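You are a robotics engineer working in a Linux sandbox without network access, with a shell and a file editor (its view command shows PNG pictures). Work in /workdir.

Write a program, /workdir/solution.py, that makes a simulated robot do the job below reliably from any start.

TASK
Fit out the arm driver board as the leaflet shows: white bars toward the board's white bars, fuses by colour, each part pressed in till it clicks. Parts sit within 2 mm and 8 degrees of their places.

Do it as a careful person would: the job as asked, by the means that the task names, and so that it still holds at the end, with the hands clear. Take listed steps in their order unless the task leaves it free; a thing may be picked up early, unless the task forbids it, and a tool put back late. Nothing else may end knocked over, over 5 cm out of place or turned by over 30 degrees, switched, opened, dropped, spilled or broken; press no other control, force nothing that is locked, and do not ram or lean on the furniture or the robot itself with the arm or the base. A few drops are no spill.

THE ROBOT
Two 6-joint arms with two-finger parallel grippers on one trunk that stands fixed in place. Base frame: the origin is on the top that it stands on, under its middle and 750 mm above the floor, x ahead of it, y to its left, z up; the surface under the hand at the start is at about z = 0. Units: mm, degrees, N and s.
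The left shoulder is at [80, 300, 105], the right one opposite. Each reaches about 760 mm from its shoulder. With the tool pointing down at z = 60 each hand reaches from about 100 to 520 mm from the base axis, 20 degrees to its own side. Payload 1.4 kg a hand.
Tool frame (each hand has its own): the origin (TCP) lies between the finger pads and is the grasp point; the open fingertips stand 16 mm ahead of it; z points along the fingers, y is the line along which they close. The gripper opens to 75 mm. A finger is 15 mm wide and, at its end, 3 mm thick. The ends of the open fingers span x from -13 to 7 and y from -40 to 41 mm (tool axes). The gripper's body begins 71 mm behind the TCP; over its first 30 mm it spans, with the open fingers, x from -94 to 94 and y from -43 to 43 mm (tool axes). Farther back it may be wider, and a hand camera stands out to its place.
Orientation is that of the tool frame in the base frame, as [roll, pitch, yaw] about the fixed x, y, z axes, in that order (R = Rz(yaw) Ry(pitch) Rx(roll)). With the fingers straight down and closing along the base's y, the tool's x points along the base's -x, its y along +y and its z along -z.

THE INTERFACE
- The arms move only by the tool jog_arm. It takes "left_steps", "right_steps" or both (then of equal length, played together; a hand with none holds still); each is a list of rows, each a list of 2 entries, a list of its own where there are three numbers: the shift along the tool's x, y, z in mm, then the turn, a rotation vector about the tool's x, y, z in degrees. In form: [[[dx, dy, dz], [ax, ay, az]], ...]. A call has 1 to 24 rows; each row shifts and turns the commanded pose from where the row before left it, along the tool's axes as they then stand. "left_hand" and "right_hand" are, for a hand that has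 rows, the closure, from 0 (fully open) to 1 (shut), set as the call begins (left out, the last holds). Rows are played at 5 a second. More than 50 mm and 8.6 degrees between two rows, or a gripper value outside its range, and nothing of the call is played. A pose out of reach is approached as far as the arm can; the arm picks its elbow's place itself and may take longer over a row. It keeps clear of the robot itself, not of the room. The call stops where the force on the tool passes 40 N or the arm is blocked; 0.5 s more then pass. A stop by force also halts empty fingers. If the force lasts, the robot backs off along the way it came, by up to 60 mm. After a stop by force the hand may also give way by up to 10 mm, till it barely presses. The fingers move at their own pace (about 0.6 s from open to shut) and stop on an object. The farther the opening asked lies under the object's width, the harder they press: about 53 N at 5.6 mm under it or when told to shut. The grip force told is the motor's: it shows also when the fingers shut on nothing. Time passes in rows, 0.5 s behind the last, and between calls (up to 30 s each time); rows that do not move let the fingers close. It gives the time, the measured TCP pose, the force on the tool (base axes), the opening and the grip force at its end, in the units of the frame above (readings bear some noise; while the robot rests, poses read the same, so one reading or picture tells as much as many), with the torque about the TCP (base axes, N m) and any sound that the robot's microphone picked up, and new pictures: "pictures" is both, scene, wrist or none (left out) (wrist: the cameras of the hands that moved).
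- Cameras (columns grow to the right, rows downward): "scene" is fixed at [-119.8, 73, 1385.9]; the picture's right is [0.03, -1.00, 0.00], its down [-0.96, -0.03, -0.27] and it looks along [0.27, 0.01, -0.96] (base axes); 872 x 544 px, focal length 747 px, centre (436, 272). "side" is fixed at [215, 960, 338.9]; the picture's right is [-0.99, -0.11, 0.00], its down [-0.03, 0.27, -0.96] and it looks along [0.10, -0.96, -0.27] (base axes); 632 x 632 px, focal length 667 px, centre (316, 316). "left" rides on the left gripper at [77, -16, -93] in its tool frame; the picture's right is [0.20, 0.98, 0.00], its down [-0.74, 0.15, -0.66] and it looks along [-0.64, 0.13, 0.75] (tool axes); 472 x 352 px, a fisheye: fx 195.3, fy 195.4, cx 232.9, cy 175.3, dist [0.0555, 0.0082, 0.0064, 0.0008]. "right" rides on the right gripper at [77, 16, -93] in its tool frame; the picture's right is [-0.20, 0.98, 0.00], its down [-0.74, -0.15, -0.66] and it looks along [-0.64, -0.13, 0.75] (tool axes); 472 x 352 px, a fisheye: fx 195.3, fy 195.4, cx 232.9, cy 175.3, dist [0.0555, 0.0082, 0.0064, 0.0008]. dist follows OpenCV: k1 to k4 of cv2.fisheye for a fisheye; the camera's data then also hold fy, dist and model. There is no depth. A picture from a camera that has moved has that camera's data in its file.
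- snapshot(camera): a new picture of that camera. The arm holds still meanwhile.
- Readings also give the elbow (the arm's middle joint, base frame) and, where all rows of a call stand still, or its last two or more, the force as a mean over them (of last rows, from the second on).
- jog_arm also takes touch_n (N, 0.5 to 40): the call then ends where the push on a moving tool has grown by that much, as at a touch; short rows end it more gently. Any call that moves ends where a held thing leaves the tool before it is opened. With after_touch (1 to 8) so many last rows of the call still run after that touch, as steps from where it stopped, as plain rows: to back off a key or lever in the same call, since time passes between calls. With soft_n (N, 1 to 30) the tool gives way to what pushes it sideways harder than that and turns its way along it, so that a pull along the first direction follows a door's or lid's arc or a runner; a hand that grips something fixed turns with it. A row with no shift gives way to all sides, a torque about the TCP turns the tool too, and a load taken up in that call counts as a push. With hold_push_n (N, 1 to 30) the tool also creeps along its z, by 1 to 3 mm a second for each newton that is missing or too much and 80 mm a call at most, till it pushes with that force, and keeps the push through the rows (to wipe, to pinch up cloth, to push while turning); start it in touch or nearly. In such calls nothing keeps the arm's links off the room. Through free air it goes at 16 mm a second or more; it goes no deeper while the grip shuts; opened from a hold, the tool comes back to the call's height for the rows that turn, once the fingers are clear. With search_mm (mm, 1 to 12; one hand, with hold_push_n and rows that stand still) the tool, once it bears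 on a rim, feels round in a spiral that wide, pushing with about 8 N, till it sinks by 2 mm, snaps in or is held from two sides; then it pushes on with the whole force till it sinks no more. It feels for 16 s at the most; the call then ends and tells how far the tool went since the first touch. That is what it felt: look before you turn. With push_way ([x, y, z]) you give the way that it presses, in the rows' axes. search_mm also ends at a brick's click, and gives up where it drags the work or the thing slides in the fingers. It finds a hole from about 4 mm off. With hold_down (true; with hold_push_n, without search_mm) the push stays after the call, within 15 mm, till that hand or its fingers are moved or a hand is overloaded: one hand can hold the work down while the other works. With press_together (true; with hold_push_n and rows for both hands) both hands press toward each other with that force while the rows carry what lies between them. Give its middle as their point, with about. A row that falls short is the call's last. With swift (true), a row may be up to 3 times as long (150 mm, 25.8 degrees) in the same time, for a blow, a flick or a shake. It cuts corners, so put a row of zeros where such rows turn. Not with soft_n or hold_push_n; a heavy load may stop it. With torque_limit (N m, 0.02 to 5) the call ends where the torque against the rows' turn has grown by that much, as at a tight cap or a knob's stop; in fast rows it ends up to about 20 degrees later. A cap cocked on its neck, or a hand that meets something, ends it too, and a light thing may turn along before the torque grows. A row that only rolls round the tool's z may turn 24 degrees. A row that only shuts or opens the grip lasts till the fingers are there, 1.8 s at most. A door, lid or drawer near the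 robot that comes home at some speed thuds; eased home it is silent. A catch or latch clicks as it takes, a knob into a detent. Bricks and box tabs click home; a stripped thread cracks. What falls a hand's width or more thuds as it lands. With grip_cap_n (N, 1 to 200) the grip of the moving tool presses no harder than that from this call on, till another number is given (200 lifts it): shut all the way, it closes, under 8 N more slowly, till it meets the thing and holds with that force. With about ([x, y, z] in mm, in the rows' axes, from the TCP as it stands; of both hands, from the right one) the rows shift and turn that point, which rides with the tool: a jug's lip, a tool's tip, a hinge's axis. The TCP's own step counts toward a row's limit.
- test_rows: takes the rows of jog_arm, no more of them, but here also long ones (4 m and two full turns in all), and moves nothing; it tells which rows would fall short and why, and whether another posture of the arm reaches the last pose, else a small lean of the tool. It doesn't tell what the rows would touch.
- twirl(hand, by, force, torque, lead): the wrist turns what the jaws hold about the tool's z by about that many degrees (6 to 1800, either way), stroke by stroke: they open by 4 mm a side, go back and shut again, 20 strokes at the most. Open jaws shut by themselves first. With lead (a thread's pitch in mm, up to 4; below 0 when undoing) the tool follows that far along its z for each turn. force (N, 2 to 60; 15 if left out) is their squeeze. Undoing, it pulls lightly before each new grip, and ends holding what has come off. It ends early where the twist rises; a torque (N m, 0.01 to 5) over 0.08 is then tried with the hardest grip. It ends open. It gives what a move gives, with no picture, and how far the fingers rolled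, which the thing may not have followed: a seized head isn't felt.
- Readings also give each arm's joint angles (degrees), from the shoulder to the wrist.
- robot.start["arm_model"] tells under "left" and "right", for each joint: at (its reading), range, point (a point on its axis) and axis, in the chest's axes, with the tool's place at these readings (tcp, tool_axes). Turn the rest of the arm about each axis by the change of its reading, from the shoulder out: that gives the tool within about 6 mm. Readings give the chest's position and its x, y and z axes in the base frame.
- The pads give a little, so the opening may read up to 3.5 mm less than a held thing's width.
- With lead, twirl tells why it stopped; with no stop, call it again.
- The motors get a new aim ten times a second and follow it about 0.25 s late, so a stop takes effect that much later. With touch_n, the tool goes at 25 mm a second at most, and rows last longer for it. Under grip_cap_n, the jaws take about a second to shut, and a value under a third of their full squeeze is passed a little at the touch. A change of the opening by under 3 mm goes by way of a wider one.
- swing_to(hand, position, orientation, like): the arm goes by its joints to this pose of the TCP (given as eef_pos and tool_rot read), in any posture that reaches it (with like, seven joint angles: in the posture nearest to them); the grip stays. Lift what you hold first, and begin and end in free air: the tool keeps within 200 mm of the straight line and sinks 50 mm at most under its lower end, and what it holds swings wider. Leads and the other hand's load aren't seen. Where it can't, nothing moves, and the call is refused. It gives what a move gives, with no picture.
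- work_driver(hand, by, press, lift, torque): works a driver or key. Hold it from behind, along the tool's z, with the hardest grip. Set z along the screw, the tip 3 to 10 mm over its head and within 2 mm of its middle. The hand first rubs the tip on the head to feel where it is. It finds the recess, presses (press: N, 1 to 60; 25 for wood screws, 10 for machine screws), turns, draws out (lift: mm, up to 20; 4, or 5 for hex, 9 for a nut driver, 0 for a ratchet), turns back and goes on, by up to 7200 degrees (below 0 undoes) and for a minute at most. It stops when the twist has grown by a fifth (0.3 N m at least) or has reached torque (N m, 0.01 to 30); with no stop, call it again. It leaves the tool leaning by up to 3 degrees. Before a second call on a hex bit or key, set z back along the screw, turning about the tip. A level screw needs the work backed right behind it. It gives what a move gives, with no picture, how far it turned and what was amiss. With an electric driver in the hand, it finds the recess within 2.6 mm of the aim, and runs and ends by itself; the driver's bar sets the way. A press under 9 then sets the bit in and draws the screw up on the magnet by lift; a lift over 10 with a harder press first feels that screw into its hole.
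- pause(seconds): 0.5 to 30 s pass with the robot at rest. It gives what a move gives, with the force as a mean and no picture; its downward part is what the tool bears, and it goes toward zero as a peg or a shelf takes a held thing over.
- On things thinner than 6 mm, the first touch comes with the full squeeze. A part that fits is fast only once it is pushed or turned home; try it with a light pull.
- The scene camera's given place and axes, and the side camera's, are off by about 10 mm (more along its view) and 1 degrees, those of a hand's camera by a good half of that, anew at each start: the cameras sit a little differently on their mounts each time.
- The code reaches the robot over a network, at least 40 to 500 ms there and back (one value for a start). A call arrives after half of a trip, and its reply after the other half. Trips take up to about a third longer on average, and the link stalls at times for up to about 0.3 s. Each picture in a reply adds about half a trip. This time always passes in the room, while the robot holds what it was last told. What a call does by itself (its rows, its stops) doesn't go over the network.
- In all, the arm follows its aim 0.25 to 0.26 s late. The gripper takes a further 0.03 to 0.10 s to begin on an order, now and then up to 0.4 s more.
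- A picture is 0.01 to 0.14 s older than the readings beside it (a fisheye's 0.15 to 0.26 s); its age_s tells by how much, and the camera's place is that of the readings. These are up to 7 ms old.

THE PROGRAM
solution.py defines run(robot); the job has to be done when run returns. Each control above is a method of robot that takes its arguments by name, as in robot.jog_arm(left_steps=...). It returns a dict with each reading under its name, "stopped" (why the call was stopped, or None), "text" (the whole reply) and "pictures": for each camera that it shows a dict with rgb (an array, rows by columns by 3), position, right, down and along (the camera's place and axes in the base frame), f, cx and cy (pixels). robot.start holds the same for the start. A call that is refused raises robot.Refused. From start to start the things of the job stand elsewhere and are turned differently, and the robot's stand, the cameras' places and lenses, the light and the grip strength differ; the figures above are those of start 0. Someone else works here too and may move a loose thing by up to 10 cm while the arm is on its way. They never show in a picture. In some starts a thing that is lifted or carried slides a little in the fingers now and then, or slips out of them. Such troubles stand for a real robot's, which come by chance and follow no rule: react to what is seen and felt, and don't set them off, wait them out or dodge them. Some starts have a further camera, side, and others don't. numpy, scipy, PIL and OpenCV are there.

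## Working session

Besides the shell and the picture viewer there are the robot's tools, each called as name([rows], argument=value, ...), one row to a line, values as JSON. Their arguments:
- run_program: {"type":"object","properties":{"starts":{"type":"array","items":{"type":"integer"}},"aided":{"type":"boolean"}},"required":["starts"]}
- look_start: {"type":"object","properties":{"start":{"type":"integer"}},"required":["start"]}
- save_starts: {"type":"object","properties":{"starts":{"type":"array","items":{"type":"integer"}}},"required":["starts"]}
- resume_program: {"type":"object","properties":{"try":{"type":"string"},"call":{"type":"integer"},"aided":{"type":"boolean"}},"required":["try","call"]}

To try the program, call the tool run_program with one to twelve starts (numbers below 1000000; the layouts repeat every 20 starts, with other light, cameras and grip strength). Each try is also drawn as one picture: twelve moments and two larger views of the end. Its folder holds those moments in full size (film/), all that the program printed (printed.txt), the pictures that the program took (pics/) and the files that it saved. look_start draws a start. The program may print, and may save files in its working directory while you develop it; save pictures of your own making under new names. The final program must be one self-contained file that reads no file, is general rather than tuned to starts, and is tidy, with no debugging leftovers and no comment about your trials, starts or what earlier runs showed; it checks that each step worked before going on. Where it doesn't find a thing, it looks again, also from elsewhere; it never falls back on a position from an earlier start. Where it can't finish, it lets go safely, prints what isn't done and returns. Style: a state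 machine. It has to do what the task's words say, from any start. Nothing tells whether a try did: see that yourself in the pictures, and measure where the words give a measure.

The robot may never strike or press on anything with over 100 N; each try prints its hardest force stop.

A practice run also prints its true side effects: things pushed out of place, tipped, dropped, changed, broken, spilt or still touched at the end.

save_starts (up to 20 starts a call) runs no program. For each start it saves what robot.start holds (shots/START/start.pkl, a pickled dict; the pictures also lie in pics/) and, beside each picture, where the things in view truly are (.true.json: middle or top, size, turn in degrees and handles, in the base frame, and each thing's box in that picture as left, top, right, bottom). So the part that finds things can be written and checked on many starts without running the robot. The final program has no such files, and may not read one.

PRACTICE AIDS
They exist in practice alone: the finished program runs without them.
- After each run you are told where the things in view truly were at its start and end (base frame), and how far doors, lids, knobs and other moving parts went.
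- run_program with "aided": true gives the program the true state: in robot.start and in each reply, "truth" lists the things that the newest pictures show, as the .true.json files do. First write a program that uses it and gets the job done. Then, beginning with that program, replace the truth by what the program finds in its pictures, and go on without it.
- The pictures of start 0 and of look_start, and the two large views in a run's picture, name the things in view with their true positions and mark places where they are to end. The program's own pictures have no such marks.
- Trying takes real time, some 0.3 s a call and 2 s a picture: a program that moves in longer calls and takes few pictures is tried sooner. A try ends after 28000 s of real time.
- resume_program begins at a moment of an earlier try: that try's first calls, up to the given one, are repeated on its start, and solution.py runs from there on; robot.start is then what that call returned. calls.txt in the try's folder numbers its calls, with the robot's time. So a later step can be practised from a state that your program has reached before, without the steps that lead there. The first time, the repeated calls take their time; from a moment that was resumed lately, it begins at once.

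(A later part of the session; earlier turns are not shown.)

```bash
cd /workdir; cat src/e_room.py src/f_find.py
```

```text
# ------------------------------------------------------------------ clearance

def finger_points(gap):
    """Points on both fingers, dense near the tips."""
    sections = np.array(FINGER)
    points = []
    for z in (TIP, TIP - 2.5, 9, 4, -2, -9, -17, -26, -36, -46, -55):
        low, high, inner, thin, thick = (np.interp(-z, -sections[:, 0], column) for column in sections.T[1:])
        rounding = 2.5 * (z == TIP)
        for share in np.linspace(0, 1, 4 if z > -10 else 3):
            x = low + rounding + share * (high - low - 2 * rounding)
            faces = (inner, thin + share * (thick - thin)) if z > 0 or share == 0 else (thin + share * (thick - thin),)
            points += [(x, side * (gap / 2 + y), z) for y in faces for side in (-1, 1)]
    return np.array(points)


def body_points(side):
    """Points on the gripper's body and on its camera."""
    y = -16 if side == "left" else 16
    body = itertools.product((-94, -60, -25, 12), (-48, -16, 16, 48), (-66,))
    back = itertools.product((-94, 12), (-48, 0, 48), (-95,))
    camera = [(x, y + dy, z) for x, z in ((96, -82), (66, -92), (108, -106), (70, -125)) for dy in (-19, 19)]
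    return np.array([*body, *back, *camera], float)


def arm_balls(side, q):
    """Centres of balls that cover an arm from the foot to the fingers; BALL_RADII has their sizes."""
    frames = links(side, q)
    spots = ((0, [(0, 0, -75), (0, 0, -35)]), (1, [(0, 0, z) for z in range(0, 265, 44)]),
             (2, [(60, 0, 55), (110, 0, 60), (160, 0, 60), (205, 0, 60), (245, 0, 60)]), (3, [(0, 0, -74)]),
             (6, [(-44, 0, -120), (-70, 25, -75), (-70, -25, -75), (-15, 25, -75), (-15, -25, -75), (30, 0, -125),
                  (85, -16 if side == "left" else 16, -100), (-20, 0, -30), (0, 0, 0)]))
    return np.concatenate([apply(frames[link], points) for link, points in spots], -2)


BALL_RADII = np.array([40, 40, 42] + [34] * 5 + [42] + [32] * 4 + [42, 44, 40] + [34] * 4 + [22, 30, 36, 24], float)
SHOULDER_BALLS, WRIST_BALLS, ARM_BALLS, HAND_BALLS = np.s_[:8], np.s_[9:16], np.s_[:17], np.s_[16:]


def room_between(a, b, first=np.s_[:], second=np.s_[:]):
    """Least distance between the chosen balls of two arms."""
    distance = np.linalg.norm(a[..., first, None, :] - b[..., None, second, :], axis=-1)
    return (distance - BALL_RADII[first, None] - BALL_RADII[second]).min((-1, -2))


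class Terrain:
    """Heights of all that stands on the table, in cells of 1 mm."""

    LOW, SIZE, TALL = np.array([-200, -950]), np.array([1000, 1900]), 255
    RADII = np.array([0, 1, 2, 3, 5, 8, 12, 17, 24, 33, 45, 62])

    def __init__(self, floors, obstacles):
        """Takes lists of convex solids, as their corners: those to stand on, and those to keep clear of."""
        self.floor, layers = self.heights(floors), [self.heights(obstacles)]
        for step in np.diff(self.RADII):
            grown = layers[-1]
            for k in range(step):
                shape = cv2.MORPH_CROSS if (self.RADII[len(layers) - 1] + k) % 2 else cv2.MORPH_RECT
                grown = cv2.dilate(grown, cv2.getStructuringElement(shape, (3, 3)))
            layers.append(grown)
        self.layers = np.stack(layers, -1)

    def heights(self, solids):
        heights = np.zeros(self.SIZE, np.uint8)
        for corners in sorted(solids, key=lambda corners: corners[:, 2].max()):
            outline = cv2.convexHull((corners[:, :2] - self.LOW)[:, ::-1].round().astype(np.int32))
            cv2.fillConvexPoly(heights, outline, int(np.clip(round(corners[:, 2].max()), 0, self.TALL)))
        return heights

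    def cells(self, points):
        index = np.clip(points[..., :2] - self.LOW + 0.5, 0, self.SIZE - 1).astype(int)
        return index[..., 0], index[..., 1]

    def distance(self, points):
        """From points to the nearest obstacle, up to the largest radius."""
        tops = self.layers[self.cells(points)]
        rise = np.maximum(points[..., 2:].astype(np.float32) - tops, 0)
        rise[tops == 0], rise[tops == self.TALL] = 99, 0
        across = np.r_[0, (self.RADII[1:] + self.RADII[:-1]) / 2].astype(np.float32)
        return np.sqrt((rise ** 2 + across ** 2).min(-1))

    def height(self, points):
        """Of points over the floor under them."""
        return points[..., 2] - self.floor[self.cells(points)]

    def in_sight(self, points, eyes):
        """Whether nothing stands between points and eyes, but for what is right at the points."""
        rays = eyes - points
        steps = np.minimum(np.array([22, 30, 40, 52, 68, 90, 120, 160]) / np.linalg.norm(rays, axis=-1)[..., None], 1)
        way = points[..., None, :] + rays[..., None, :] * steps[..., None]
        return (way[..., 2] > self.layers[self.cells(way) + (3,)]).all(-1)

    def room(self, T, points):
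        """What is left between tool points and the obstacles, and between them and the floor.

        Points far from the fingertips are placed less exactly, and so need more.
        """
        need = 0.5 + 0.06 * np.linalg.norm(points - (0, 0, TIP), axis=1)
        world = apply(T, points)
        return (self.distance(world) - need).min(-1), (self.height(world) - need).min(-1)

    def arm_room(self, side, q):
        """What is left around the wrist and forearm, and between the hand and its own shoulder."""
        balls = arm_balls(side, q)
        wrist = balls[..., WRIST_BALLS, :]
        outside = (np.minimum(self.distance(wrist), wrist[..., 2]) - BALL_RADII[WRIST_BALLS]).min(-1)
        return np.minimum(2 * outside, room_between(balls, balls, SHOULDER_BALLS, HAND_BALLS))


class Blocked(Exception):
    """There is no way to do what was asked."""


class Mover:
    """Moves the two arms clear of the terrain and of each other."""

    ROOM = 18
    STRAY = 22  # is added over the floor, for parts that are not where they were seen

    def __init__(self, robot, calibration):
        self.arms = [Arm(robot, side, calibration) for side in SIDES]
        self.terrain, self.random = None, np.random.default_rng(1)

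    def other(self, arm):
        return self.arms[arm is self.arms[0]]

    @staticmethod
    def points(arm, gap):
        return np.vstack([finger_points(gap), body_points(arm.side)])

    def room(self, arm, q, gap=None, other=None):
        """The least room around an arm and its load, at each of the joint readings q."""
        points = np.vstack([self.points(arm, arm.gap if gap is None else gap), arm.load])
        beside, above = self.terrain.room(arm.tool(q), points)
        rooms = [beside, above - self.STRAY, self.terrain.arm_room(arm.side, q)]
        if other is not False:
            partner = self.other(arm)
            rooms.append(room_between(arm_balls(arm.side, q), arm_balls(partner.side, partner.q)))
        return np.min(rooms, 0)

    def route(self, arm, goal, gap):
        """The shortest of many random ways that keeps its room."""
        ends = np.array([arm.q, goal])
        least = np.minimum(self.room(arm, ends, gap) - 1, self.ROOM)
        ways = [ends]
        for scale in (0.3, 0.6, 1.0, 1.5):
            for shares in ([0.5], [0.1, 0.9], [0, 0.5, 1], [0], [1]):
                noise = self.random.normal(size=(40, len(shares), 6)) * scale * DEG * np.array([10, 22, 22, 25, 20, 15])
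                vias = np.clip(arm.q + np.outer(shares, goal - arm.q) + noise, *(JOINT_RANGE + (0.06, -0.06)).T)
                vias = vias[inverse(arm.side, forward(arm.side, vias))[1].min(1) > 0.03]
                ways += [np.vstack([arm.q, via, goal]) for via in vias]
        ways.sort(key=lambda way: np.linalg.norm(np.diff(way, axis=0) * (4, 4, 3, 2, 2, 1), axis=1).sum())
        for way in ways:
            fine = np.vstack([arm.arc(a, b, 14, 5) for a, b in zip(way, way[1:])])
            along = np.cumsum(np.linalg.norm(np.diff(forward(arm.side, fine)[:, :3, 3], axis=0, prepend=0), axis=1))
            need = np.minimum(np.minimum(least[0] + 0.1 * (along - along[0]), least[1] + 0.1 * (along[-1] - along)),
                              self.ROOM)
            if all((self.room(arm, fine[k::4], gap) >= need[k::4]).all() for k in range(min(4, len(fine)))):
                return np.vstack([arm.arc(a, b) for a, b in zip(way, way[1:])])
        raise Blocked("no free way")

    def travel(self, arm, goal, **options):
        return arm.follow(self.route(arm, goal, options.get("gap")), **options)

    def vantages(self, arm, aims, distances, count=3000):
        """Random joint readings from which the camera looks down on one of the aims, with the cameras' poses."""
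        draw = self.random.uniform
        cameras = tool_pose((0, 0, 0), draw(-np.pi, np.pi, count), draw(-45, 30, count) * DEG,
                            draw(-25, 25, count) * DEG) @ arm.mount
        rays = arm.lens.rays(draw(110, 360, count), draw(40, 140, count)).T
        offsets = (cameras[:, :3, :3] @ rays[..., None])[..., 0] * draw(*distances, (count, 1))
        cameras[:, :3, 3] = self.random.choice(aims, count) - offsets
        q, margin = arm.joints(cameras @ inv(arm.mount))
        good = (margin > 0.07) & (offsets[:, 2] < -0.45 * np.linalg.norm(offsets, axis=1))
        return q[good], cameras[good]

    @staticmethod
    def sharpness(arm, cameras, points):
        """How well each camera would see each point: pixels to the mm across and along the table, in the mean."""
        local = apply(inv(cameras), points)
        at = np.clip(arm.lens.project(local), 0, arm.lens.size - 1).astype(int)
        distance = np.linalg.norm(local, axis=-1)
        steepness = np.clip((cameras[..., None, 2, 3] - points[:, 2]) / distance, 0, 1)
        return arm.lens.valid[at[..., 1], at[..., 0]] * arm.lens.focal[0] / distance * np.sqrt(steepness)

    def look_from_best(self, arm, q, scores, room=14):
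        """Takes a picture from the best of the joint readings q that has room and a way to it."""
        order = np.argsort(-(scores - 0.04 * np.linalg.norm(q - arm.q, axis=1)))
        for batch in np.array_split(order, len(order) // 100 + 1):
            for i in batch[self.room(arm, q[batch]) > room][:2]:
                try:
                    return self.travel(arm, q[i], still=2, pictures="wrist")
                except Blocked:
                    continue
        raise Blocked("no place to look from")

# ------------------------------------------------------------- finding things

TONE_AXES = np.array([(1 / 3, 1 / 3, 1 / 3), (0.707, -0.707, 0), (0.408, 0.408, -0.816)], np.float32).T


def tone(colours):
    """Brightness and two axes of hue, all logarithmic."""
    return np.log(np.maximum(colours, 0) + 0.06).astype(np.float32) @ TONE_AXES


def likeness(tones, colour):
    """From 0 to 1: whether tones could be those of a colour, in other light or somewhat washed out."""
    wanted = tone(np.asarray(colour, np.float32))
    hue, seen = wanted[..., 1:], tones[..., 1:]
    strength = np.linalg.norm(hue, axis=-1)
    share = np.clip((seen * hue).sum(-1) / (strength ** 2 + 1e-4), 0.55, 1.6)
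    tolerance = 0.03 + 0.14 * strength + 0.025 * np.exp(-wanted[..., 0])
    tint = ((seen - share[..., None] * hue) ** 2).sum(-1) / tolerance ** 2
    light = np.maximum(abs(tones[..., 0] - wanted[..., 0]) - 0.25, 0) / 0.25
    return np.exp(-(tint + light ** 2) / 2)


def evidence(image, inks, behind=()):
    """For each ink from -1 to 1: how much more the pixels look like it than like the ground or what is behind.

    Grey is taken for shadow where it is wide, and for slate under a sheen where it is narrow.
    """
    tones = tone(image)
    like = {name: likeness(tones, np.array(PAINT[name]) / 255) for name in {*inks, "table", "tray", "shadow"}}
    narrow = np.clip(4 * cv2.morphologyEx(tones[..., 0], cv2.MORPH_BLACKHAT, np.ones((13, 13))) - 1, 0, 1)
    like["slate"] = np.maximum(like.get("slate", 0), narrow)
    ground = np.max([like[name] for name in ("table", "tray", "shadow")], 0) * (1 - narrow)
    ground = np.max([ground] + [likeness(tones, colour) for colour in behind], 0)
    return np.stack([like[ink] - ground for ink in inks], -1).astype(np.float32)


def grid(x, y, cell, z=0.0):
    """Points of a rectangle, rows along y and columns along x."""
    return np.stack(np.broadcast_arrays(*np.meshgrid(np.arange(*x, cell), np.arange(*y, cell)), z), -1).astype(float)


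class Landmark:
    """A large thing with a flat pattern: the board, a tray or the leaflet."""

    CELL = 4

    def __init__(self, name, solids, inks, height):
        self.name, self.model, self.inks, self.height = name, Model(solids), inks, height
        self.keys = np.array([corners.mean(0) for material, corners in solids if material.split(":")[0] in inks])
        self.reach = int(np.linalg.norm(self.model.points[:, :2], axis=1).max() / self.CELL + 1) * self.CELL
        plan = np.zeros((2 * self.reach + 1,) * 2, np.uint8)
        for material, corners in sorted(solids, key=lambda solid: solid[1][:, 2].max()):
            ink = material.split(":")[0]
            outline = cv2.convexHull((corners[:, :2] + self.reach).round().astype(np.int32))
            cv2.fillConvexPoly(plan, outline, inks.index(ink) + 1 if ink in inks else 0)
        self.plan = smooth(np.eye(len(inks) + 1, dtype=np.float32)[plan][..., 1:], 2.5)

    def pattern(self, yaw):
        size = 2 * self.reach // self.CELL + 1
        turn = rot(2, yaw)[:2, :2] / self.CELL
        return cv2.warpAffine(self.plan, np.c_[turn, size // 2 - turn @ (self.reach, self.reach)], (size, size))

    def search(self, view, x, y, yaws, plane=np.eye(4)):
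        """The best score of the pattern within a rectangle of a plane, and the pose that has it."""
        points = grid((x[0] - self.reach, x[1] + self.reach + 1), (y[0] - self.reach, y[1] + self.reach + 1),
                      self.CELL, self.height)
        colours, valid = view.sample(apply(plane, points))
        marks = evidence(colours, self.inks) * valid[..., None]
        best = -1, None
        for yaw in yaws:
            pattern = self.pattern(yaw)
            scores = cv2.matchTemplate(marks, pattern, cv2.TM_CCORR) / pattern.sum()
            row, column = np.unravel_index(scores.argmax(), scores.shape)
            if scores[row, column] > best[0]:
                best = scores[row, column], plane @ flat_pose(x[0] + column * self.CELL, y[0] + row * self.CELL, yaw)
        return best

    def sharp_share(self, view, T):
        """The share of the pattern that a view shows, from near enough and steeply enough."""
        keys = apply(T, self.keys)
        sight = view.T[:3, 3] - keys
        distance = np.linalg.norm(sight, axis=1)
        return (view.sample(keys[None])[1][0] & (distance < 420) & (sight @ T[:3, 2] > 0.4 * distance)).mean()

    def match(self, view, T, share=0.55):
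        """The fit to a view from a pose nearby, if it is a convincing one."""
        if self.sharp_share(view, T) < share:
            return None
        best = fit([view], self.model, T, spread(4, 1.5), ((2, 5), (1, 4)), stiffness=3)
        if best.agreement < 0.6 or gap_between(T, best.T)[0] > 3:
            wide = fit([view], self.model, T, spread(20, 8), ((6, 8), (3, 8), (2, 4), (1, 4)), stiffness=3)
            best = max(best, wide, key=lambda found: found.agreement)
        return best if self.sharp_share(view, best.T) >= share and best.agreement > 0.47 else None

    def find(self, view, T):
        """Looks for the landmark at T and then around there, or anywhere if T is None."""
        if T is None:
            area = (120, 520), (-650, 550)
        elif self.sharp_share(view, T) < 0.55:
            return None
        elif match := self.match(view, T):
            return match
        else:
            area = T[:2, 3:] + (-140, 140)
        score, found = self.search(view, *area, np.arange(0, 360, 6) * DEG)
        return self.match(view, found) if score > 0.15 else None


def find_leaflet(views):
    """The pose of the leaflet's lower edge, or None: where the views agree on its pattern of green."""
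    cell, best = 6, (0.45, None)
    sheet, band = grid((-210, 210), (6, 300), cell), grid((-540, 640), (6, 300), cell)
    pattern = np.any([(abs(sheet[..., :2] - (x, y)) < (length / 2, width / 2)).all(-1)
                      for x, y, length, width in LEAFLET_PICTURES], 0).astype(np.float32)
    greens = [np.clip(tone(view.image) @ np.float32((0, -0.87, 0.5)), 0, 0.2) for view in views]
    for x in range(420, 600, 6):
        edge = flat_pose(x, 0, -90 * DEG)
        green, valid = map(np.array, zip(*(view.sample(apply(edge @ LEAFLET_SLOPE, band), image)
                                           for view, image in zip(views, greens))))
        mean = ((green * valid).sum(0) / (valid.sum(0) + 1)).astype(np.float32)
        scores = cv2.matchTemplate(mean, pattern, cv2.TM_CCOEFF_NORMED)[0]
        if scores.max() > best[0]:
            best = scores.max(), edge @ shift(-330 + cell * scores.argmax())
    return best[1]


def sphere(count):
    """Evenly spread directions."""
    z, angle = 1 - (2 * np.arange(count) + 1) / count, 2.39996 * np.arange(count)
    return np.c_[np.sqrt(1 - z * z) * np.cos(angle), np.sqrt(1 - z * z) * np.sin(angle), z]


def turns(ups, count):
    """Rotations that bring each of a thing's directions `ups` to the top, at evenly spread yaws."""
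    level = np.array([Rotation.align_vectors([(0, 0, 1)], [up])[0].as_matrix() for up in ups])
    return (rot(2, np.arange(count) * 2 * np.pi / count)[:, None] @ level).reshape(-1, 3, 3)


class Looks:
    """A part as dots of ink seen from many directions, to try thousands of poses quickly."""

    DIRECTIONS, DOTS = sphere(200), 200

    def __init__(self, solids, inks):
        self.inks, corners = inks, np.vstack([corners for _, corners in solids])
        self.centre, radius = (corners.min(0) + corners.max(0)) / 2, np.linalg.norm(np.ptp(corners, axis=0)) / 2
        self.corners = corners[ConvexHull(corners).vertices]
        self.dots, self.dot_inks, self.areas, self.radius = [], [], [], radius
        planes = [hull_planes(corners) for _, corners in solids]
        names = np.array([inks.index(material.split(":")[0]) for material, _ in solids])
        k = np.arange(1200) + 0.5
        plate = radius * np.sqrt(k / len(k))[:, None] * np.c_[np.cos(2.39996 * k), np.sin(2.39996 * k), 0 * k]
        for direction, R in zip(self.DIRECTIONS, turns(self.DIRECTIONS, 1)):
            feet, heights = self.centre + plate @ R, []
            for faces in planes:
                slope = faces[:, :3] @ direction + 1e-9
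                levels = -(feet @ faces[:, :3].T + faces[:, 3]) / slope
                top = levels[:, slope > 0].min(1)
                heights.append(np.where(top > levels[:, slope < 0].max(1), top, -np.inf))
            top = np.max(heights, 0)
            hits = np.flatnonzero(np.isfinite(top))
            chosen = hits[np.linspace(0, len(hits) - 1, self.DOTS).astype(int)]
            self.dots.append(feet[chosen] + top[chosen, None] * direction)
            self.dot_inks.append(names[np.argmax(heights, 0)[chosen]])
            self.areas.append(np.pi * radius ** 2 * len(hits) / len(k))
        self.dots, self.dot_inks, self.areas = map(np.array, (self.dots, self.dot_inks, self.areas))

    def lying(self, R, spot):
        """Poses with the middle over a spot and the lowest corner at its height."""
        places = spot - R @ self.centre
        places[:, 2] = spot[..., 2] - (R[:, 2] @ self.corners.T).min(1)
        return pose(R, places)

    def marks(self, view, spot, reach, scenery):
        """The evidence for each ink around a spot."""
        patch = Patch(view, spot + (self.radius + reach) * sphere(20), 2)
        marks = evidence(patch.image, self.inks, patch.backdrops(scenery)) * patch.valid[..., None]
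        return patch, np.pad(smooth(marks, 0.8), ((1, 1), (1, 1), (0, 0)))

    def scores(self, marked, poses, shifts):
        """For each pose and each shift of it: the evidence under its dots, in mm2 and in the mean over the views."""
        total, weights, middle = 0, 0, apply(poses, [self.centre]).mean((0, 1))
        for patch, marks in marked:
            view = patch.view
            direction = ((apply(inv(poses), [view.T[:3, 3]])[:, 0] - self.centre) @ self.DIRECTIONS.T).argmax(1)
            at = view.pixels(apply(poses, self.dots[direction])) - patch.low + 1.5
            moves = np.rint(view.pixels(middle + shifts) - view.pixels(middle)).astype(np.int32)
            column = np.clip(at[..., :1].astype(np.int32) + moves[:, 0], 0, marks.shape[1] - 1)
            row = np.clip(at[..., 1:].astype(np.int32) + moves[:, 1], 0, marks.shape[0] - 1)
            found = marks.ravel()[(row * marks.shape[1] + column) * marks.shape[2] + self.dot_inks[direction][..., None]]
            weight = 1 / np.linalg.norm(view.T[:3, 3] - middle)
            total, weights = total + weight * found.mean(1) * self.areas[direction][:, None], weights + weight
        return total / weights

    def colour_share(self, views, T, scenery):
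        """From -1 to 1: how well the views show the part's colours at a pose."""
        marked = [self.marks(view, apply(T, [self.centre])[0], 2, scenery) for view in views]
        return self.scores(marked, T[None], np.zeros((1, 3))).item() / self.areas.mean()

    def climb(self, marked, poses, shifts, keep):
        """The best few poses, each at its best shift, and their scores."""
        scores = np.vstack([self.scores(marked, batch, shifts) for batch in np.array_split(poses, len(poses) // 200 + 1)])
        order = np.argsort(-scores.max(1))[:keep]
        return pose(p=shifts[scores[order].argmax(1)]) @ poses[order], scores[order].max(1)

    def search(self, marked, poses, reach):
        """Distinct poses that suit the evidence, the best first."""
        steps = np.arange(-reach, reach + 1, 4)
        poses = self.climb(marked, poses, np.array(list(itertools.product(steps, steps, [0]))), 24)[0]
        about = shift(*self.centre)
        for mm, degrees in ((2, 9), (1, 4.5)):
            nudges = about @ exp6(np.c_[np.zeros((7, 3)), np.vstack([np.zeros(3), np.eye(3), -np.eye(3)]) * degrees * DEG])
            shifts = mm * np.array(list(itertools.product((-1, 0, 1), repeat=3)))
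            poses, scores = zip(*(self.climb(marked, T @ nudges @ inv(about), shifts, 1) for T in poses))
            poses, scores = np.vstack(poses), np.hstack(scores)
        distinct = []
        for T in poses[np.argsort(-scores)][:(scores > 0.75 * scores.max()).sum() or 1]:
            if all(gap_between(T, known)[1] > 25 * DEG for known in distinct):
                distinct.append(T)
        return distinct
```

```bash
cd /workdir; cat src/g_parts.py src/h_world.py src/i_plan.py
```

```text
# ---------------------------------------------------------------------- parts

@dataclass
class Faces:
    """Two opposite faces of a part that the fingers can close on, along its x (axis 0) or its y (axis 1)."""
    axis: int
    width: float
    middle: tuple
    depths: tuple           # how far the fingertips may reach past the middle, the best first
    cost: float = 0.0
    leans: tuple = (0, 180)  # of the fingers, from straight above the part
    lowest: float = -np.inf  # the fingers keep above this level of the part


@dataclass
class Grasp:
    """The tool's pose in a part's frame."""
    T: np.ndarray
    width: float
    cost: float


def grasps_on(faces):
    points = finger_points(faces.width)
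    for lean, turn, (rank, depth) in itertools.product(range(-165, 181, 15), (0, 2), enumerate(faces.depths)):
        R = rot(2, (turn + 1 - faces.axis) * np.pi / 2) @ DOWN @ rot(1, lean * DEG)
        T = pose(R, faces.middle) @ shift(0.3 * depth, 0, depth - TIP)
        lift = max(faces.lowest - apply(T, points)[:, 2].min(), 0)
        if faces.leans[0] <= abs(lean) <= faces.leans[1] and lift < 3:
            yield Grasp(shift(z=lift) @ T, faces.width, faces.cost + 0.3 * rank + 0.1 * lift)


class Kind:
    """A kind of part: how it looks, how it can be held and where it goes on the board."""

    ANY_TURN = turns(sphere(60), 20)

    def __init__(self, name, solids, colours, faces, seats, up=(0, 0, 1)):
        self.name, self.solids, self.colours, self.model = name, solids, colours, Model(solids)
        self.looks = Looks(solids, sorted({material.split(":")[0] for material, _ in solids}))
        self.centre, self.corners, self.radius = self.looks.centre, self.looks.corners, self.looks.radius
        self.grasps = [grasp for pair in faces for grasp in grasps_on(pair)]
        self.seats, self.usual = [shift(*seat) for seat in seats], turns([up], 36)
        self.keyed = any(material == "white" for material, _ in solids)
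        self.height = np.ptp(self.corners @ up)
        about = shift(*max(self.model.solids, key=lambda corners: np.prod(np.ptp(corners, axis=0))).mean(0))
        self.flips = [about @ pose(rot(axis, np.pi)) @ inv(about) for axis in range(3)]

    def middle(self, T):
        return apply(T, [self.centre])[..., 0, :]

    def identify(self, views, spot, reach, scenery):
        """The fit that best explains the views, of a part that lies within reach of a spot."""
        def fitted(T):
            return fit(views, self.model, T, spread(3, 10), ((2, 3), (1, 6)), scenery, stiffness=2, wobble=0.6)

        marked = [self.looks.marks(view, spot + (0, 0, 12), reach + 2, scenery) for view in views]
        fits = [fitted(T) for R, count in ((self.usual, 3), (self.ANY_TURN, 4))
                for T in self.looks.search(marked, self.looks.lying(R, spot), reach)[:count]]
        best = max(fits, key=lambda found: found.explained)
        return max([best] + [fitted(best.T @ flip) for flip in self.flips], key=lambda found: found.explained)


def fuse_kind(colour, x):
    faces = [Faces(1, 4.0, (0, 0, 14.5), (4, 2), leans=(0, 60)),
             *(Faces(0, 18.4, (0, 0, z), (1.3, 0.6), 0.2, (45, 135)) for z in (9, 7.5))]
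    return Kind(colour + " fuse", fuse_solids(colour), (colour,), faces, [(x, -47.6, 18.3)], up=(0, 1, 0))


def leaflet_order():
    """The kinds of part, in the order of the leaflet's steps."""
    dark = ("glass", "navy", "slate")
    display = [Faces(0, 33.8, (0, 0, 12.7), (4, 2.5)), Faces(1, 32.8, (0, 0, 12.7), (4, 2.5)),
               Faces(1, 26, (0, 0, 8), (2,), 0.3, (135, 180))]
    processor = [*(Faces(1, 23.5, (x, 0, 12.7), (4, 2.5), abs(x) / 20) for x in (0, -14, 14)),
                 Faces(0, 55, (0, 0, 12.7), (4, 2.5), 1.0)]
    driver = [Faces(0, 16.8, (0, 3.8, 22), (5, 3), 0, (0, 105), 15), Faces(1, 16, (0, 3.8, 22), (5, 3), 0.2, (0, 105), 15),
              Faces(0, 25.9, (0, 0, 12.7), (4, 2.5), 0.2), Faces(1, 33, (0, 0, 12.7), (4, 2.5), 0.2)]
    relay = [Faces(axis, width, (0, 0, z), (6, 3), 0.2 * (1 - axis) + 0.1 * (z != 25))
             for axis, width in enumerate((22.5, 15.5)) for z in (14, 25, 29)]
    plug = [Faces(axis, width, (0, 0, z), (5, 2.5), 0.2 * (1 - axis) + 0.1 * (z != 18))
            for axis, width in enumerate((21.5, 13.5)) for z in (11, 18)]
    return [Kind("display", display_solids(), dark, display, [(3, -5.6, 16)]),
            Kind("processor", processor_solids(), dark, processor, [(-56, -5.6, 16)]),
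            Kind("driver", driver_solids(), ("purple",), driver, [(x, 41.24, 16) for x in DRIVER_X]),
            *map(fuse_kind, ("red", "blue", "yellow"), FUSE_X),
            Kind("plug", plug_solids(), ("green",), plug, [(x, -47.6, 16.5) for x in PLUG_X]),
            Kind("relay", relay_solids(), ("orange",), relay, [(x, -5.6, 16.4) for x in RELAY_X])]


# ---------------------------------------------------------------------- world

@dataclass(eq=False)
class Part:
    """A loose part.  Until it has been seen from near, only its place counts, not its turn."""
    kind: Kind
    T: np.ndarray
    score: float
    exact: bool = False

    @property
    def middle(self):
        return self.kind.middle(self.T)


@dataclass(eq=False)
class Seat:
    """A part's place on the board."""
    kind: Kind
    T: np.ndarray
    taken: bool = False


class World:
    """What is known of the things on the table."""

    POLE = box("", (-70, 70), (-70, 70), (0, 300))[1]
    TRAY_EDGE = Model(TRAY_RIM + [TRAY_CARD])
    CELL = 3.0

    def __init__(self, calibration):
        self.calibration, self.kinds = calibration, leaflet_order()
        self.seats = [Seat(kind, T) for kind in self.kinds for T in kind.seats]
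        self.trays = (Landmark("modules tray", modules_tray_solids(), ("pink",), 10),
                      Landmark("fuse tray", fuse_tray_solids(), ("pink",), 11))
        self.leaflet, self.parts = None, []
        self.model_board()

    def model_board(self):
        solids = board_solids()
        for seat in self.seats:
            if seat.taken:
                solids += [(":".join([ink, seat.kind.name, *rest]), corners)
                           for material, corners in moved(seat.T, seat.kind.solids)
                           for ink, *rest in [material.split(":")] if corners[:, 2].max() > 26]
        self.board = Landmark("board", solids, ("pcb", "socket", "red", "yellow", "purple", "orange"), 19)

    def place(self, landmark):
        return self.calibration.place(landmark.name)

    def refresh(self, views):
        """Gives views their cameras' poses by the newest calibration."""
        for view in views:
            T = self.calibration.camera(view.side, view.q, view.way)
            view.T, view.fingers = T, (view.fingers[0], T @ inv(view.T) @ view.fingers[1])

    def register(self, view):
        """Looks for the board and the trays in a view and learns from them."""
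        for landmark in (self.board, *self.trays):
            before = self.place(landmark)
            found = landmark.find(view.hide(*view.fingers, 4 if view.sure else 12), before)
            if found:
                self.calibration.add(view, landmark.name, found)
                self.calibration.solve()
                self.refresh([view])
                if before is not None and landmark in self.trays:
                    self.carry(before, self.place(landmark))

    def carry(self, before, after):
        """The parts in a tray go along with it."""
        for part in self.parts:
            if (abs(apply(inv(before), [part.middle])[0, :2]) < TRAY_BOTTOM[1][-1, :2]).all():
                part.T = after @ inv(before) @ part.T

    def fixtures(self):
        """The board and the trays, as models with their poses."""
        pairs = [(landmark.model, self.place(landmark)) for landmark in (self.board, *self.trays)]
        pairs += [(self.TRAY_EDGE, self.place(tray)) for tray in self.trays]
        return [(model, T) for model, T in pairs if T is not None]

    def scenery(self, without=None):
        return self.fixtures() + [(part.kind.model, part.T) for part in self.parts if part.exact and part is not without]

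    def sides(self):
        """The table is known between these y; beyond the trays lie other things."""
        edges = [apply(self.place(tray), TRAY_BOTTOM[1])[:, 1] for tray in self.trays if self.place(tray) is not None]
        return (np.min(edges) - 15, np.max(edges) + 15) if len(edges) == 2 else (0, 0)

    def terrain(self, without=None):
        low, high = self.sides()
        obstacles = [self.POLE, box("", (720, 800), (-950, 950), (0, 300))[1],
                     box("", (10, 800), (high, 950), (0, 88))[1], box("", (10, 800), (-950, low), (0, 42 if low else 88))[1]]
        leaflet = self.leaflet if self.leaflet is not None else flat_pose(455, 0, -90 * DEG) @ np.diag([4, 1, 1, 1])
        obstacles += [apply(leaflet, corners) for corners in LEAFLET_SLICES]
        obstacles += [apply(T, corners) for model, T in self.scenery(without) for corners in model.solids]
        obstacles += [disc("", *part.middle[:2], part.kind.radius + 3, 0, 38)[1]
                      for part in self.parts if not part.exact and part is not without]
        floors = [apply(self.place(tray), TRAY_BOTTOM[1]) for tray in self.trays if self.place(tray) is not None]
        return Terrain(floors, obstacles)

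    def colour_maps(self, views, cells, terrain):
        """For each kind: how much of its colour the views show over each cell of the table."""
        inks = sorted({ink for kind in self.kinds for ink in kind.colours})
        maps, weights, fixtures = np.zeros((len(self.kinds),) + cells.shape[:2], np.float32), 0.15, self.fixtures()
        for view in views:
            weight = view_weight(view, cells + (0, 0, 12), terrain)
            if weight.any():
                patch = Patch(view, cells[weight > 0][::7], 30)
                marks = np.zeros(view.image.shape[:2] + (len(inks),), np.float32)
                marks[patch.low[1]:, patch.low[0]:][:patch.height, :patch.width] = evidence(
                    patch.image, inks, patch.backdrops(fixtures))
                for total, kind in zip(maps, self.kinds):
                    image = np.maximum(marks[..., [inks.index(ink) for ink in kind.colours]].max(-1), 0)
                    total += weight * view.sample(cells + (0, 0, 2 + 0.6 * kind.height), image)[0]
                weights = weights + weight
        return (maps / weights).astype(np.float32)

    def spot_parts(self, views, x, y):
        """Finds anew the parts that lie within a rectangle of the table."""
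        self.parts = [part for part in self.parts if not (x[0] < part.middle[0] < x[1] and y[0] < part.middle[1] < y[1])]
        terrain, cells = self.terrain(), grid(np.add(x, (-30, 30)), np.add(y, (-30, 30)), self.CELL)
        low, high = self.sides()
        free = (terrain.layers[terrain.cells(cells)][..., 0] < 10) | (cells[..., 1] < low) | (cells[..., 1] > high)
        for side in SIDES:
            free &= (abs(cells - ARM_FOOT[side])[..., :2] > (52, 108)).any(-1)
        self.found = [] #DEV
        for kind, colour in list(zip(self.kinds, self.colour_maps(views, cells, terrain)))[::-1]:
            for part in self.parts:
                free &= np.linalg.norm((cells - part.middle)[..., :2], axis=-1) > part.kind.radius + 3
            size = 0.35 * kind.radius / self.CELL
            blobs = (smooth(colour * free, size) - 1.5 * smooth(colour * free, 3 * size)) * free
            blobs[(cells[..., 1] < low) | (cells[..., 1] > high)] *= 0.3
            peaks = np.flatnonzero((blobs == cv2.dilate(blobs, np.ones((17, 17)))) & (blobs > 0.02))
            wanted = sum(seat.kind is kind and not seat.taken for seat in self.seats)
            found = [self.check_spot(kind, views, cells.reshape(-1, 3)[peak], blobs.ravel()[peak], terrain)
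                     for peak in peaks[np.argsort(-blobs.ravel()[peaks])][:wanted + 2 if wanted else 0]]
            self.found += found #DEV
            found = sorted(found, key=lambda part: -part.score)
            for k, part in enumerate(found):
                if part.score > (4 if k < wanted else 0.4 * found[wanted - 1].score + 15) and not self.near(part.middle, 20):
                    self.parts.append(part)

    def check_spot(self, kind, views, spot, strength, terrain):
        """A part at a spot that has its colour, scored by how well its model suits the best views."""
        spot = np.r_[spot[:2], terrain.floor[terrain.cells(spot)]]
        weights = np.array([view_weight(view, spot + [[(0, 0, 12)]], terrain).item() for view in views])
        best = [views[i] for i in np.argsort(-weights)[:3] if weights[i] > 0.25 * weights.max()]
        if not best:
            return Part(kind, shift(*spot), 0)
        match = kind.identify(best, spot, 12, self.scenery())
        part = Part(kind, match.T, strength * max(match.agreement, 0) * match.explained)
        part.dev = strength, match.agreement, match.explained #DEV
        return part

    def measure(self, part, views, terrain):
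        """Finds a part's pose from near views, and tells whether that worked."""
        kind = part.kind
        views = [view for view in views if view.share_seen(apply(part.T, kind.corners)) > 0.7]
        if not views:
            return False
        spot = np.r_[part.middle[:2], terrain.floor[terrain.cells(part.middle)]]
        found = kind.identify(views, spot, 16, self.scenery(part))
        colour = kind.looks.colour_share(views, found.T, self.fixtures())
        print("   measure %s %s ag %.2f ex %.0f col %.2f tilt %.0f" % (kind.name, kind.middle(found.T), found.agreement, found.explained, colour, np.arccos(found.T[2, 2]) / DEG)) #DEV
        if found.agreement < 0.25 or found.explained < 180 or colour < 0.1:
            return False
        corners = apply(found.T, kind.corners)
        rise = terrain.height(corners).min()
        sight = np.mean([kind.middle(found.T) - view.T[:3, 3] for view in views], 0)
        part.T, part.exact = shift(*sight * (-rise / sight[2] if rise < 4 else 0)) @ found.T, True
        return True

    def near(self, point, reach):
        return [part for part in self.parts if np.linalg.norm((part.middle - point)[:2]) < reach]


def view_weight(view, points, terrain):
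    """How sharply and how steeply a view shows a grid of points; zero where they are hidden."""
    rays = view.T[:3, 3] - points
    distance = np.linalg.norm(rays, axis=-1)
    shown = view.sample(points)[1] & terrain.in_sight(points, view.T[:3, 3])
    return shown * (view.focal[0] * rays[..., 2] / distance ** 2) ** 2


# ------------------------------------------------------------------- planning

BACK, UP = shift(z=-45), shift(z=40)


def lean_of(T):
    """How far a tool is from pointing straight down."""
    return np.arccos(np.clip(-T[..., 2, 2], -1, 1))


@dataclass
class Hold:
    """An arm's grasp on a part at some place, and an opening of the fingers that has room there."""
    arm: Arm
    grasp: Grasp
    gap: float
    cost: float


@dataclass
class Plan:
    """A part is picked and brought to a goal: its seat, by way of a handover if there is a station, or a free place."""
    cost: float
    pick: Hold
    put: Hold
    goal: np.ndarray
    seat: Seat = None
    station: np.ndarray = None


def hand_solids(side, gap):
    y = -16 if side == "left" else 16
    return finger_solids(gap) + [box("finger", (-94, 14), (-48, 48), (-135, -62)),
                                 box("finger", (60, 110), (y - 21, y + 21), (-135, -78))]


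def distance_to(solids, points):
    """From points to convex solids; never more than the true distance."""
    return np.min([(points @ planes[:, :3].T + planes[:, 3]).max(1) for planes in solids], 0)


class Planner:
    """Chooses grasps, and the way by which a part gets to its seat."""

    HANDOVER, SET_DOWN = 3.0, 2.5

    def __init__(self, mover, world):
        self.mover, self.world, self.random, self.hands = mover, world, mover.random, {}

    def reach(self, arm, poses):
        """Joint readings for tool poses, and their least margin there and on the ways in and out."""
        q, margins = arm.joints(np.array([poses, poses @ BACK, UP @ poses]))
        return q[0], margins.min(0)

    def holds(self, arm, grasps, T, inserting=False):
        """Those of the grasps with which an arm can take or leave a part at T."""
        terrain, holds = self.mover.terrain, []
        poses = T @ np.array([grasp.T for grasp in grasps])
        steep = np.flatnonzero(lean_of(poses) < (33 if inserting else 48) * DEG)
        for i, q, margin in zip(steep, *self.reach(arm, poses[steep])) if len(steep) else ():
            if margin < 0.05 or terrain.arm_room(arm.side, q) < 5:
                continue
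            way = np.array([poses[i], poses[i] @ shift(z=-8), poses[i] @ shift(z=-20), shift(z=12) @ poses[i]])
            options = []
            for play, cost in ((7, 0), (4.5, 0.4)) if inserting else ((12, 0), (8, 0.2), (5, 0.8)):
                gap = grasps[i].width + play
                beside, above = terrain.room(way, np.vstack([self.mover.points(arm, gap), finger_points(grasps[i].width)]))
                if beside.min() > -0.2 and above.min() > -0.4:
                    options.append((cost + 0.4 * max(3 - beside.min(), 0), gap))
            if options:
                cost, gap = min(options)
                cost += grasps[i].cost + (1 + 2 * inserting) * 2 * lean_of(poses[i]) ** 2 + 5 * max(0.25 - margin, 0)
                holds.append(Hold(arm, grasps[i], gap, cost))
        return sorted(holds, key=lambda hold: hold.cost)

    def seatings(self, seats):
        """Every way to stand at one of the seats with a part in hand: (seat, the part's pose, hold)."""
        board, options = self.world.place(self.world.board), []
        for seat, arm in itertools.product(seats, self.mover.arms):
            for T in [seat.T] if seat.kind.keyed else [seat.T, seat.T @ flat_pose(0, 0, np.pi)]:
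                options += [(seat, T, hold) for hold in self.holds(arm, seat.kind.grasps, board @ T, True)]
        return options

    def hand(self, side, gap):
        if (side, gap) not in self.hands:
            self.hands[side, gap] = [hull_planes(corners) for _, corners in hand_solids(side, gap)]
        return self.hands[side, gap]

    def hands_apart(self, giver, taker):
        """The room between two hands at one part, as one comes and the other goes."""
        rooms = []
        for a, b in ((giver, taker), (taker, giver)):
            points = np.vstack([self.mover.points(b.arm, b.grasp.width + 9), finger_points(b.grasp.width)])
            points = apply(inv(a.grasp.T) @ b.grasp.T, np.vstack([points, points - (0, 0, 12)]))
            need = 0.04 * np.linalg.norm(points - (0, 0, TIP), axis=1)
            rooms += [(distance_to(self.hand(a.arm.side, a.grasp.width + play), points) - need).min() for play in (0, 9)]
        return min(rooms)

    def station(self, giver, taker):
        """A pose in free air at which two arms can both hold a part, or None."""
        count, mover = 3000, self.mover
        stations = pose(Rotation.random(count, self.random).as_matrix(),
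                        self.random.uniform((200, -170, 100), (430, 170, 190), (count, 3)))
        for hold in (giver, taker):
            stations = stations[inverse(hold.arm.side, stations @ hold.grasp.T)[1] > 0.1]
        if not len(stations):
            return None
        balls, scores = [], np.inf
        for hold in (giver, taker):
            q, margins = hold.arm.joints(np.array([stations @ hold.grasp.T @ shift(z=-back) for back in (0, 80)]))
            room = np.min([mover.room(hold.arm, each, hold.grasp.width, False) for each in q], 0)
            scores = np.minimum(scores, np.minimum(margins.min(0), room / 70))
            balls.append(arm_balls(hold.arm.side, q[0]))
        apart = np.minimum(room_between(*balls, first=ARM_BALLS), room_between(*balls, second=ARM_BALLS))
        scores = np.minimum(scores, apart / 70)
        return stations[scores.argmax()] if scores.max() > 0.12 else None

    def to_seat(self, picks, seatings, limit=np.inf):
        """The cheapest plan, under a limit, that leads from one of the picks to one of the seatings."""
        plans = []
        for pick, (seat, goal, put) in itertools.product(picks, seatings):
            if pick.arm is put.arm:
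                if pick.grasp is put.grasp:
                    plans.append(Plan(pick.cost + put.cost, pick, put, goal, seat))
            elif pick.grasp.T[:3, 2] @ put.grasp.T[:3, 2] < 0.3:
                plans.append(Plan(pick.cost + put.cost + self.HANDOVER, pick, put, goal, seat))
        best, rooms, failures = None, {}, 0
        for plan in sorted(plans, key=lambda plan: plan.cost):
            if plan.cost >= limit or len(rooms) > 400 or failures > 12:
                break
            if plan.pick.arm is not plan.put.arm:
                pair = id(plan.pick), id(plan.put.grasp)
                if pair in rooms:
                    continue
                rooms[pair] = self.hands_apart(plan.pick, plan.put)
                plan.cost += 0.6 * max(3 - rooms[pair], 0)
                if rooms[pair] < 0.8 or plan.cost >= limit:
                    continue
                plan.station = self.station(plan.pick, plan.put)
                if plan.station is None:
                    failures += 1
                    continue
            best, limit = plan, plan.cost
        return best

    def free_places(self, kind, T, count=1500):
        """Random poses on free ground for a part that lies or is held at T, stood upright if it nearly is."""
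        terrain, R = self.mover.terrain, T[:3, :3]
        if kind.keyed and R[2, 2] > np.cos(40 * DEG):
            R = np.eye(3)
        spots = self.random.uniform((140, -380, 0), (470, 380, 0), (count, 3))
        spots[:, 2] = terrain.floor[terrain.cells(spots)]
        room = terrain.distance(spots) - kind.radius
        spots = spots[room > 10]
        return kind.looks.lying(rot(2, self.random.uniform(-np.pi, np.pi, len(spots))) @ R, spots)

    def by_set_down(self, kind, T, picks, seatings, limit):
        """The cheapest plan that first moves a part to a place from which it can go to a seat."""
        places, best, tried = self.free_places(kind, T), None, 0
        for place in places[np.argsort(abs(places[:, 1, 3]) + abs(places[:, 0, 3] - 260) + self.random.uniform(0, 250, len(places)))]:
            moves = [(pick.cost + put.cost + self.SET_DOWN, pick, put) for pick in picks[:12]
                     for put in self.holds(pick.arm, [pick.grasp], place)]
            if moves:
                cost, pick, put = min(moves, key=lambda move: move[0])
                onward = self.to_seat([hold for arm in self.mover.arms for hold in self.holds(arm, kind.grasps, place)],
                                      seatings, limit - cost)
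                if onward:
                    best = Plan(cost + onward.cost, pick, put, place)
                    limit = best.cost
                tried += 1
                if tried >= (14 if best else 40):
                    break
        return best

    def plan(self, part, seats, banned=()):
        """The cheapest plan for a part, or None."""
        grasps = [grasp for grasp in part.kind.grasps if not any(grasp is other for other in banned)]
        picks = sorted((hold for arm in self.mover.arms for hold in self.holds(arm, grasps, part.T)),
                       key=lambda hold: hold.cost)
        seatings = self.seatings(seats)
        direct = self.to_seat(picks, seatings)
        limit = direct.cost if direct else np.inf
        least = self.SET_DOWN + 1 + self.HANDOVER * (part.T[2, 2] < 0.7)
        if picks and seatings and limit > least + picks[0].cost + min(hold.cost for *_, hold in seatings):
            return self.by_set_down(part.kind, part.T, picks, seatings, limit) or direct
        return direct
```

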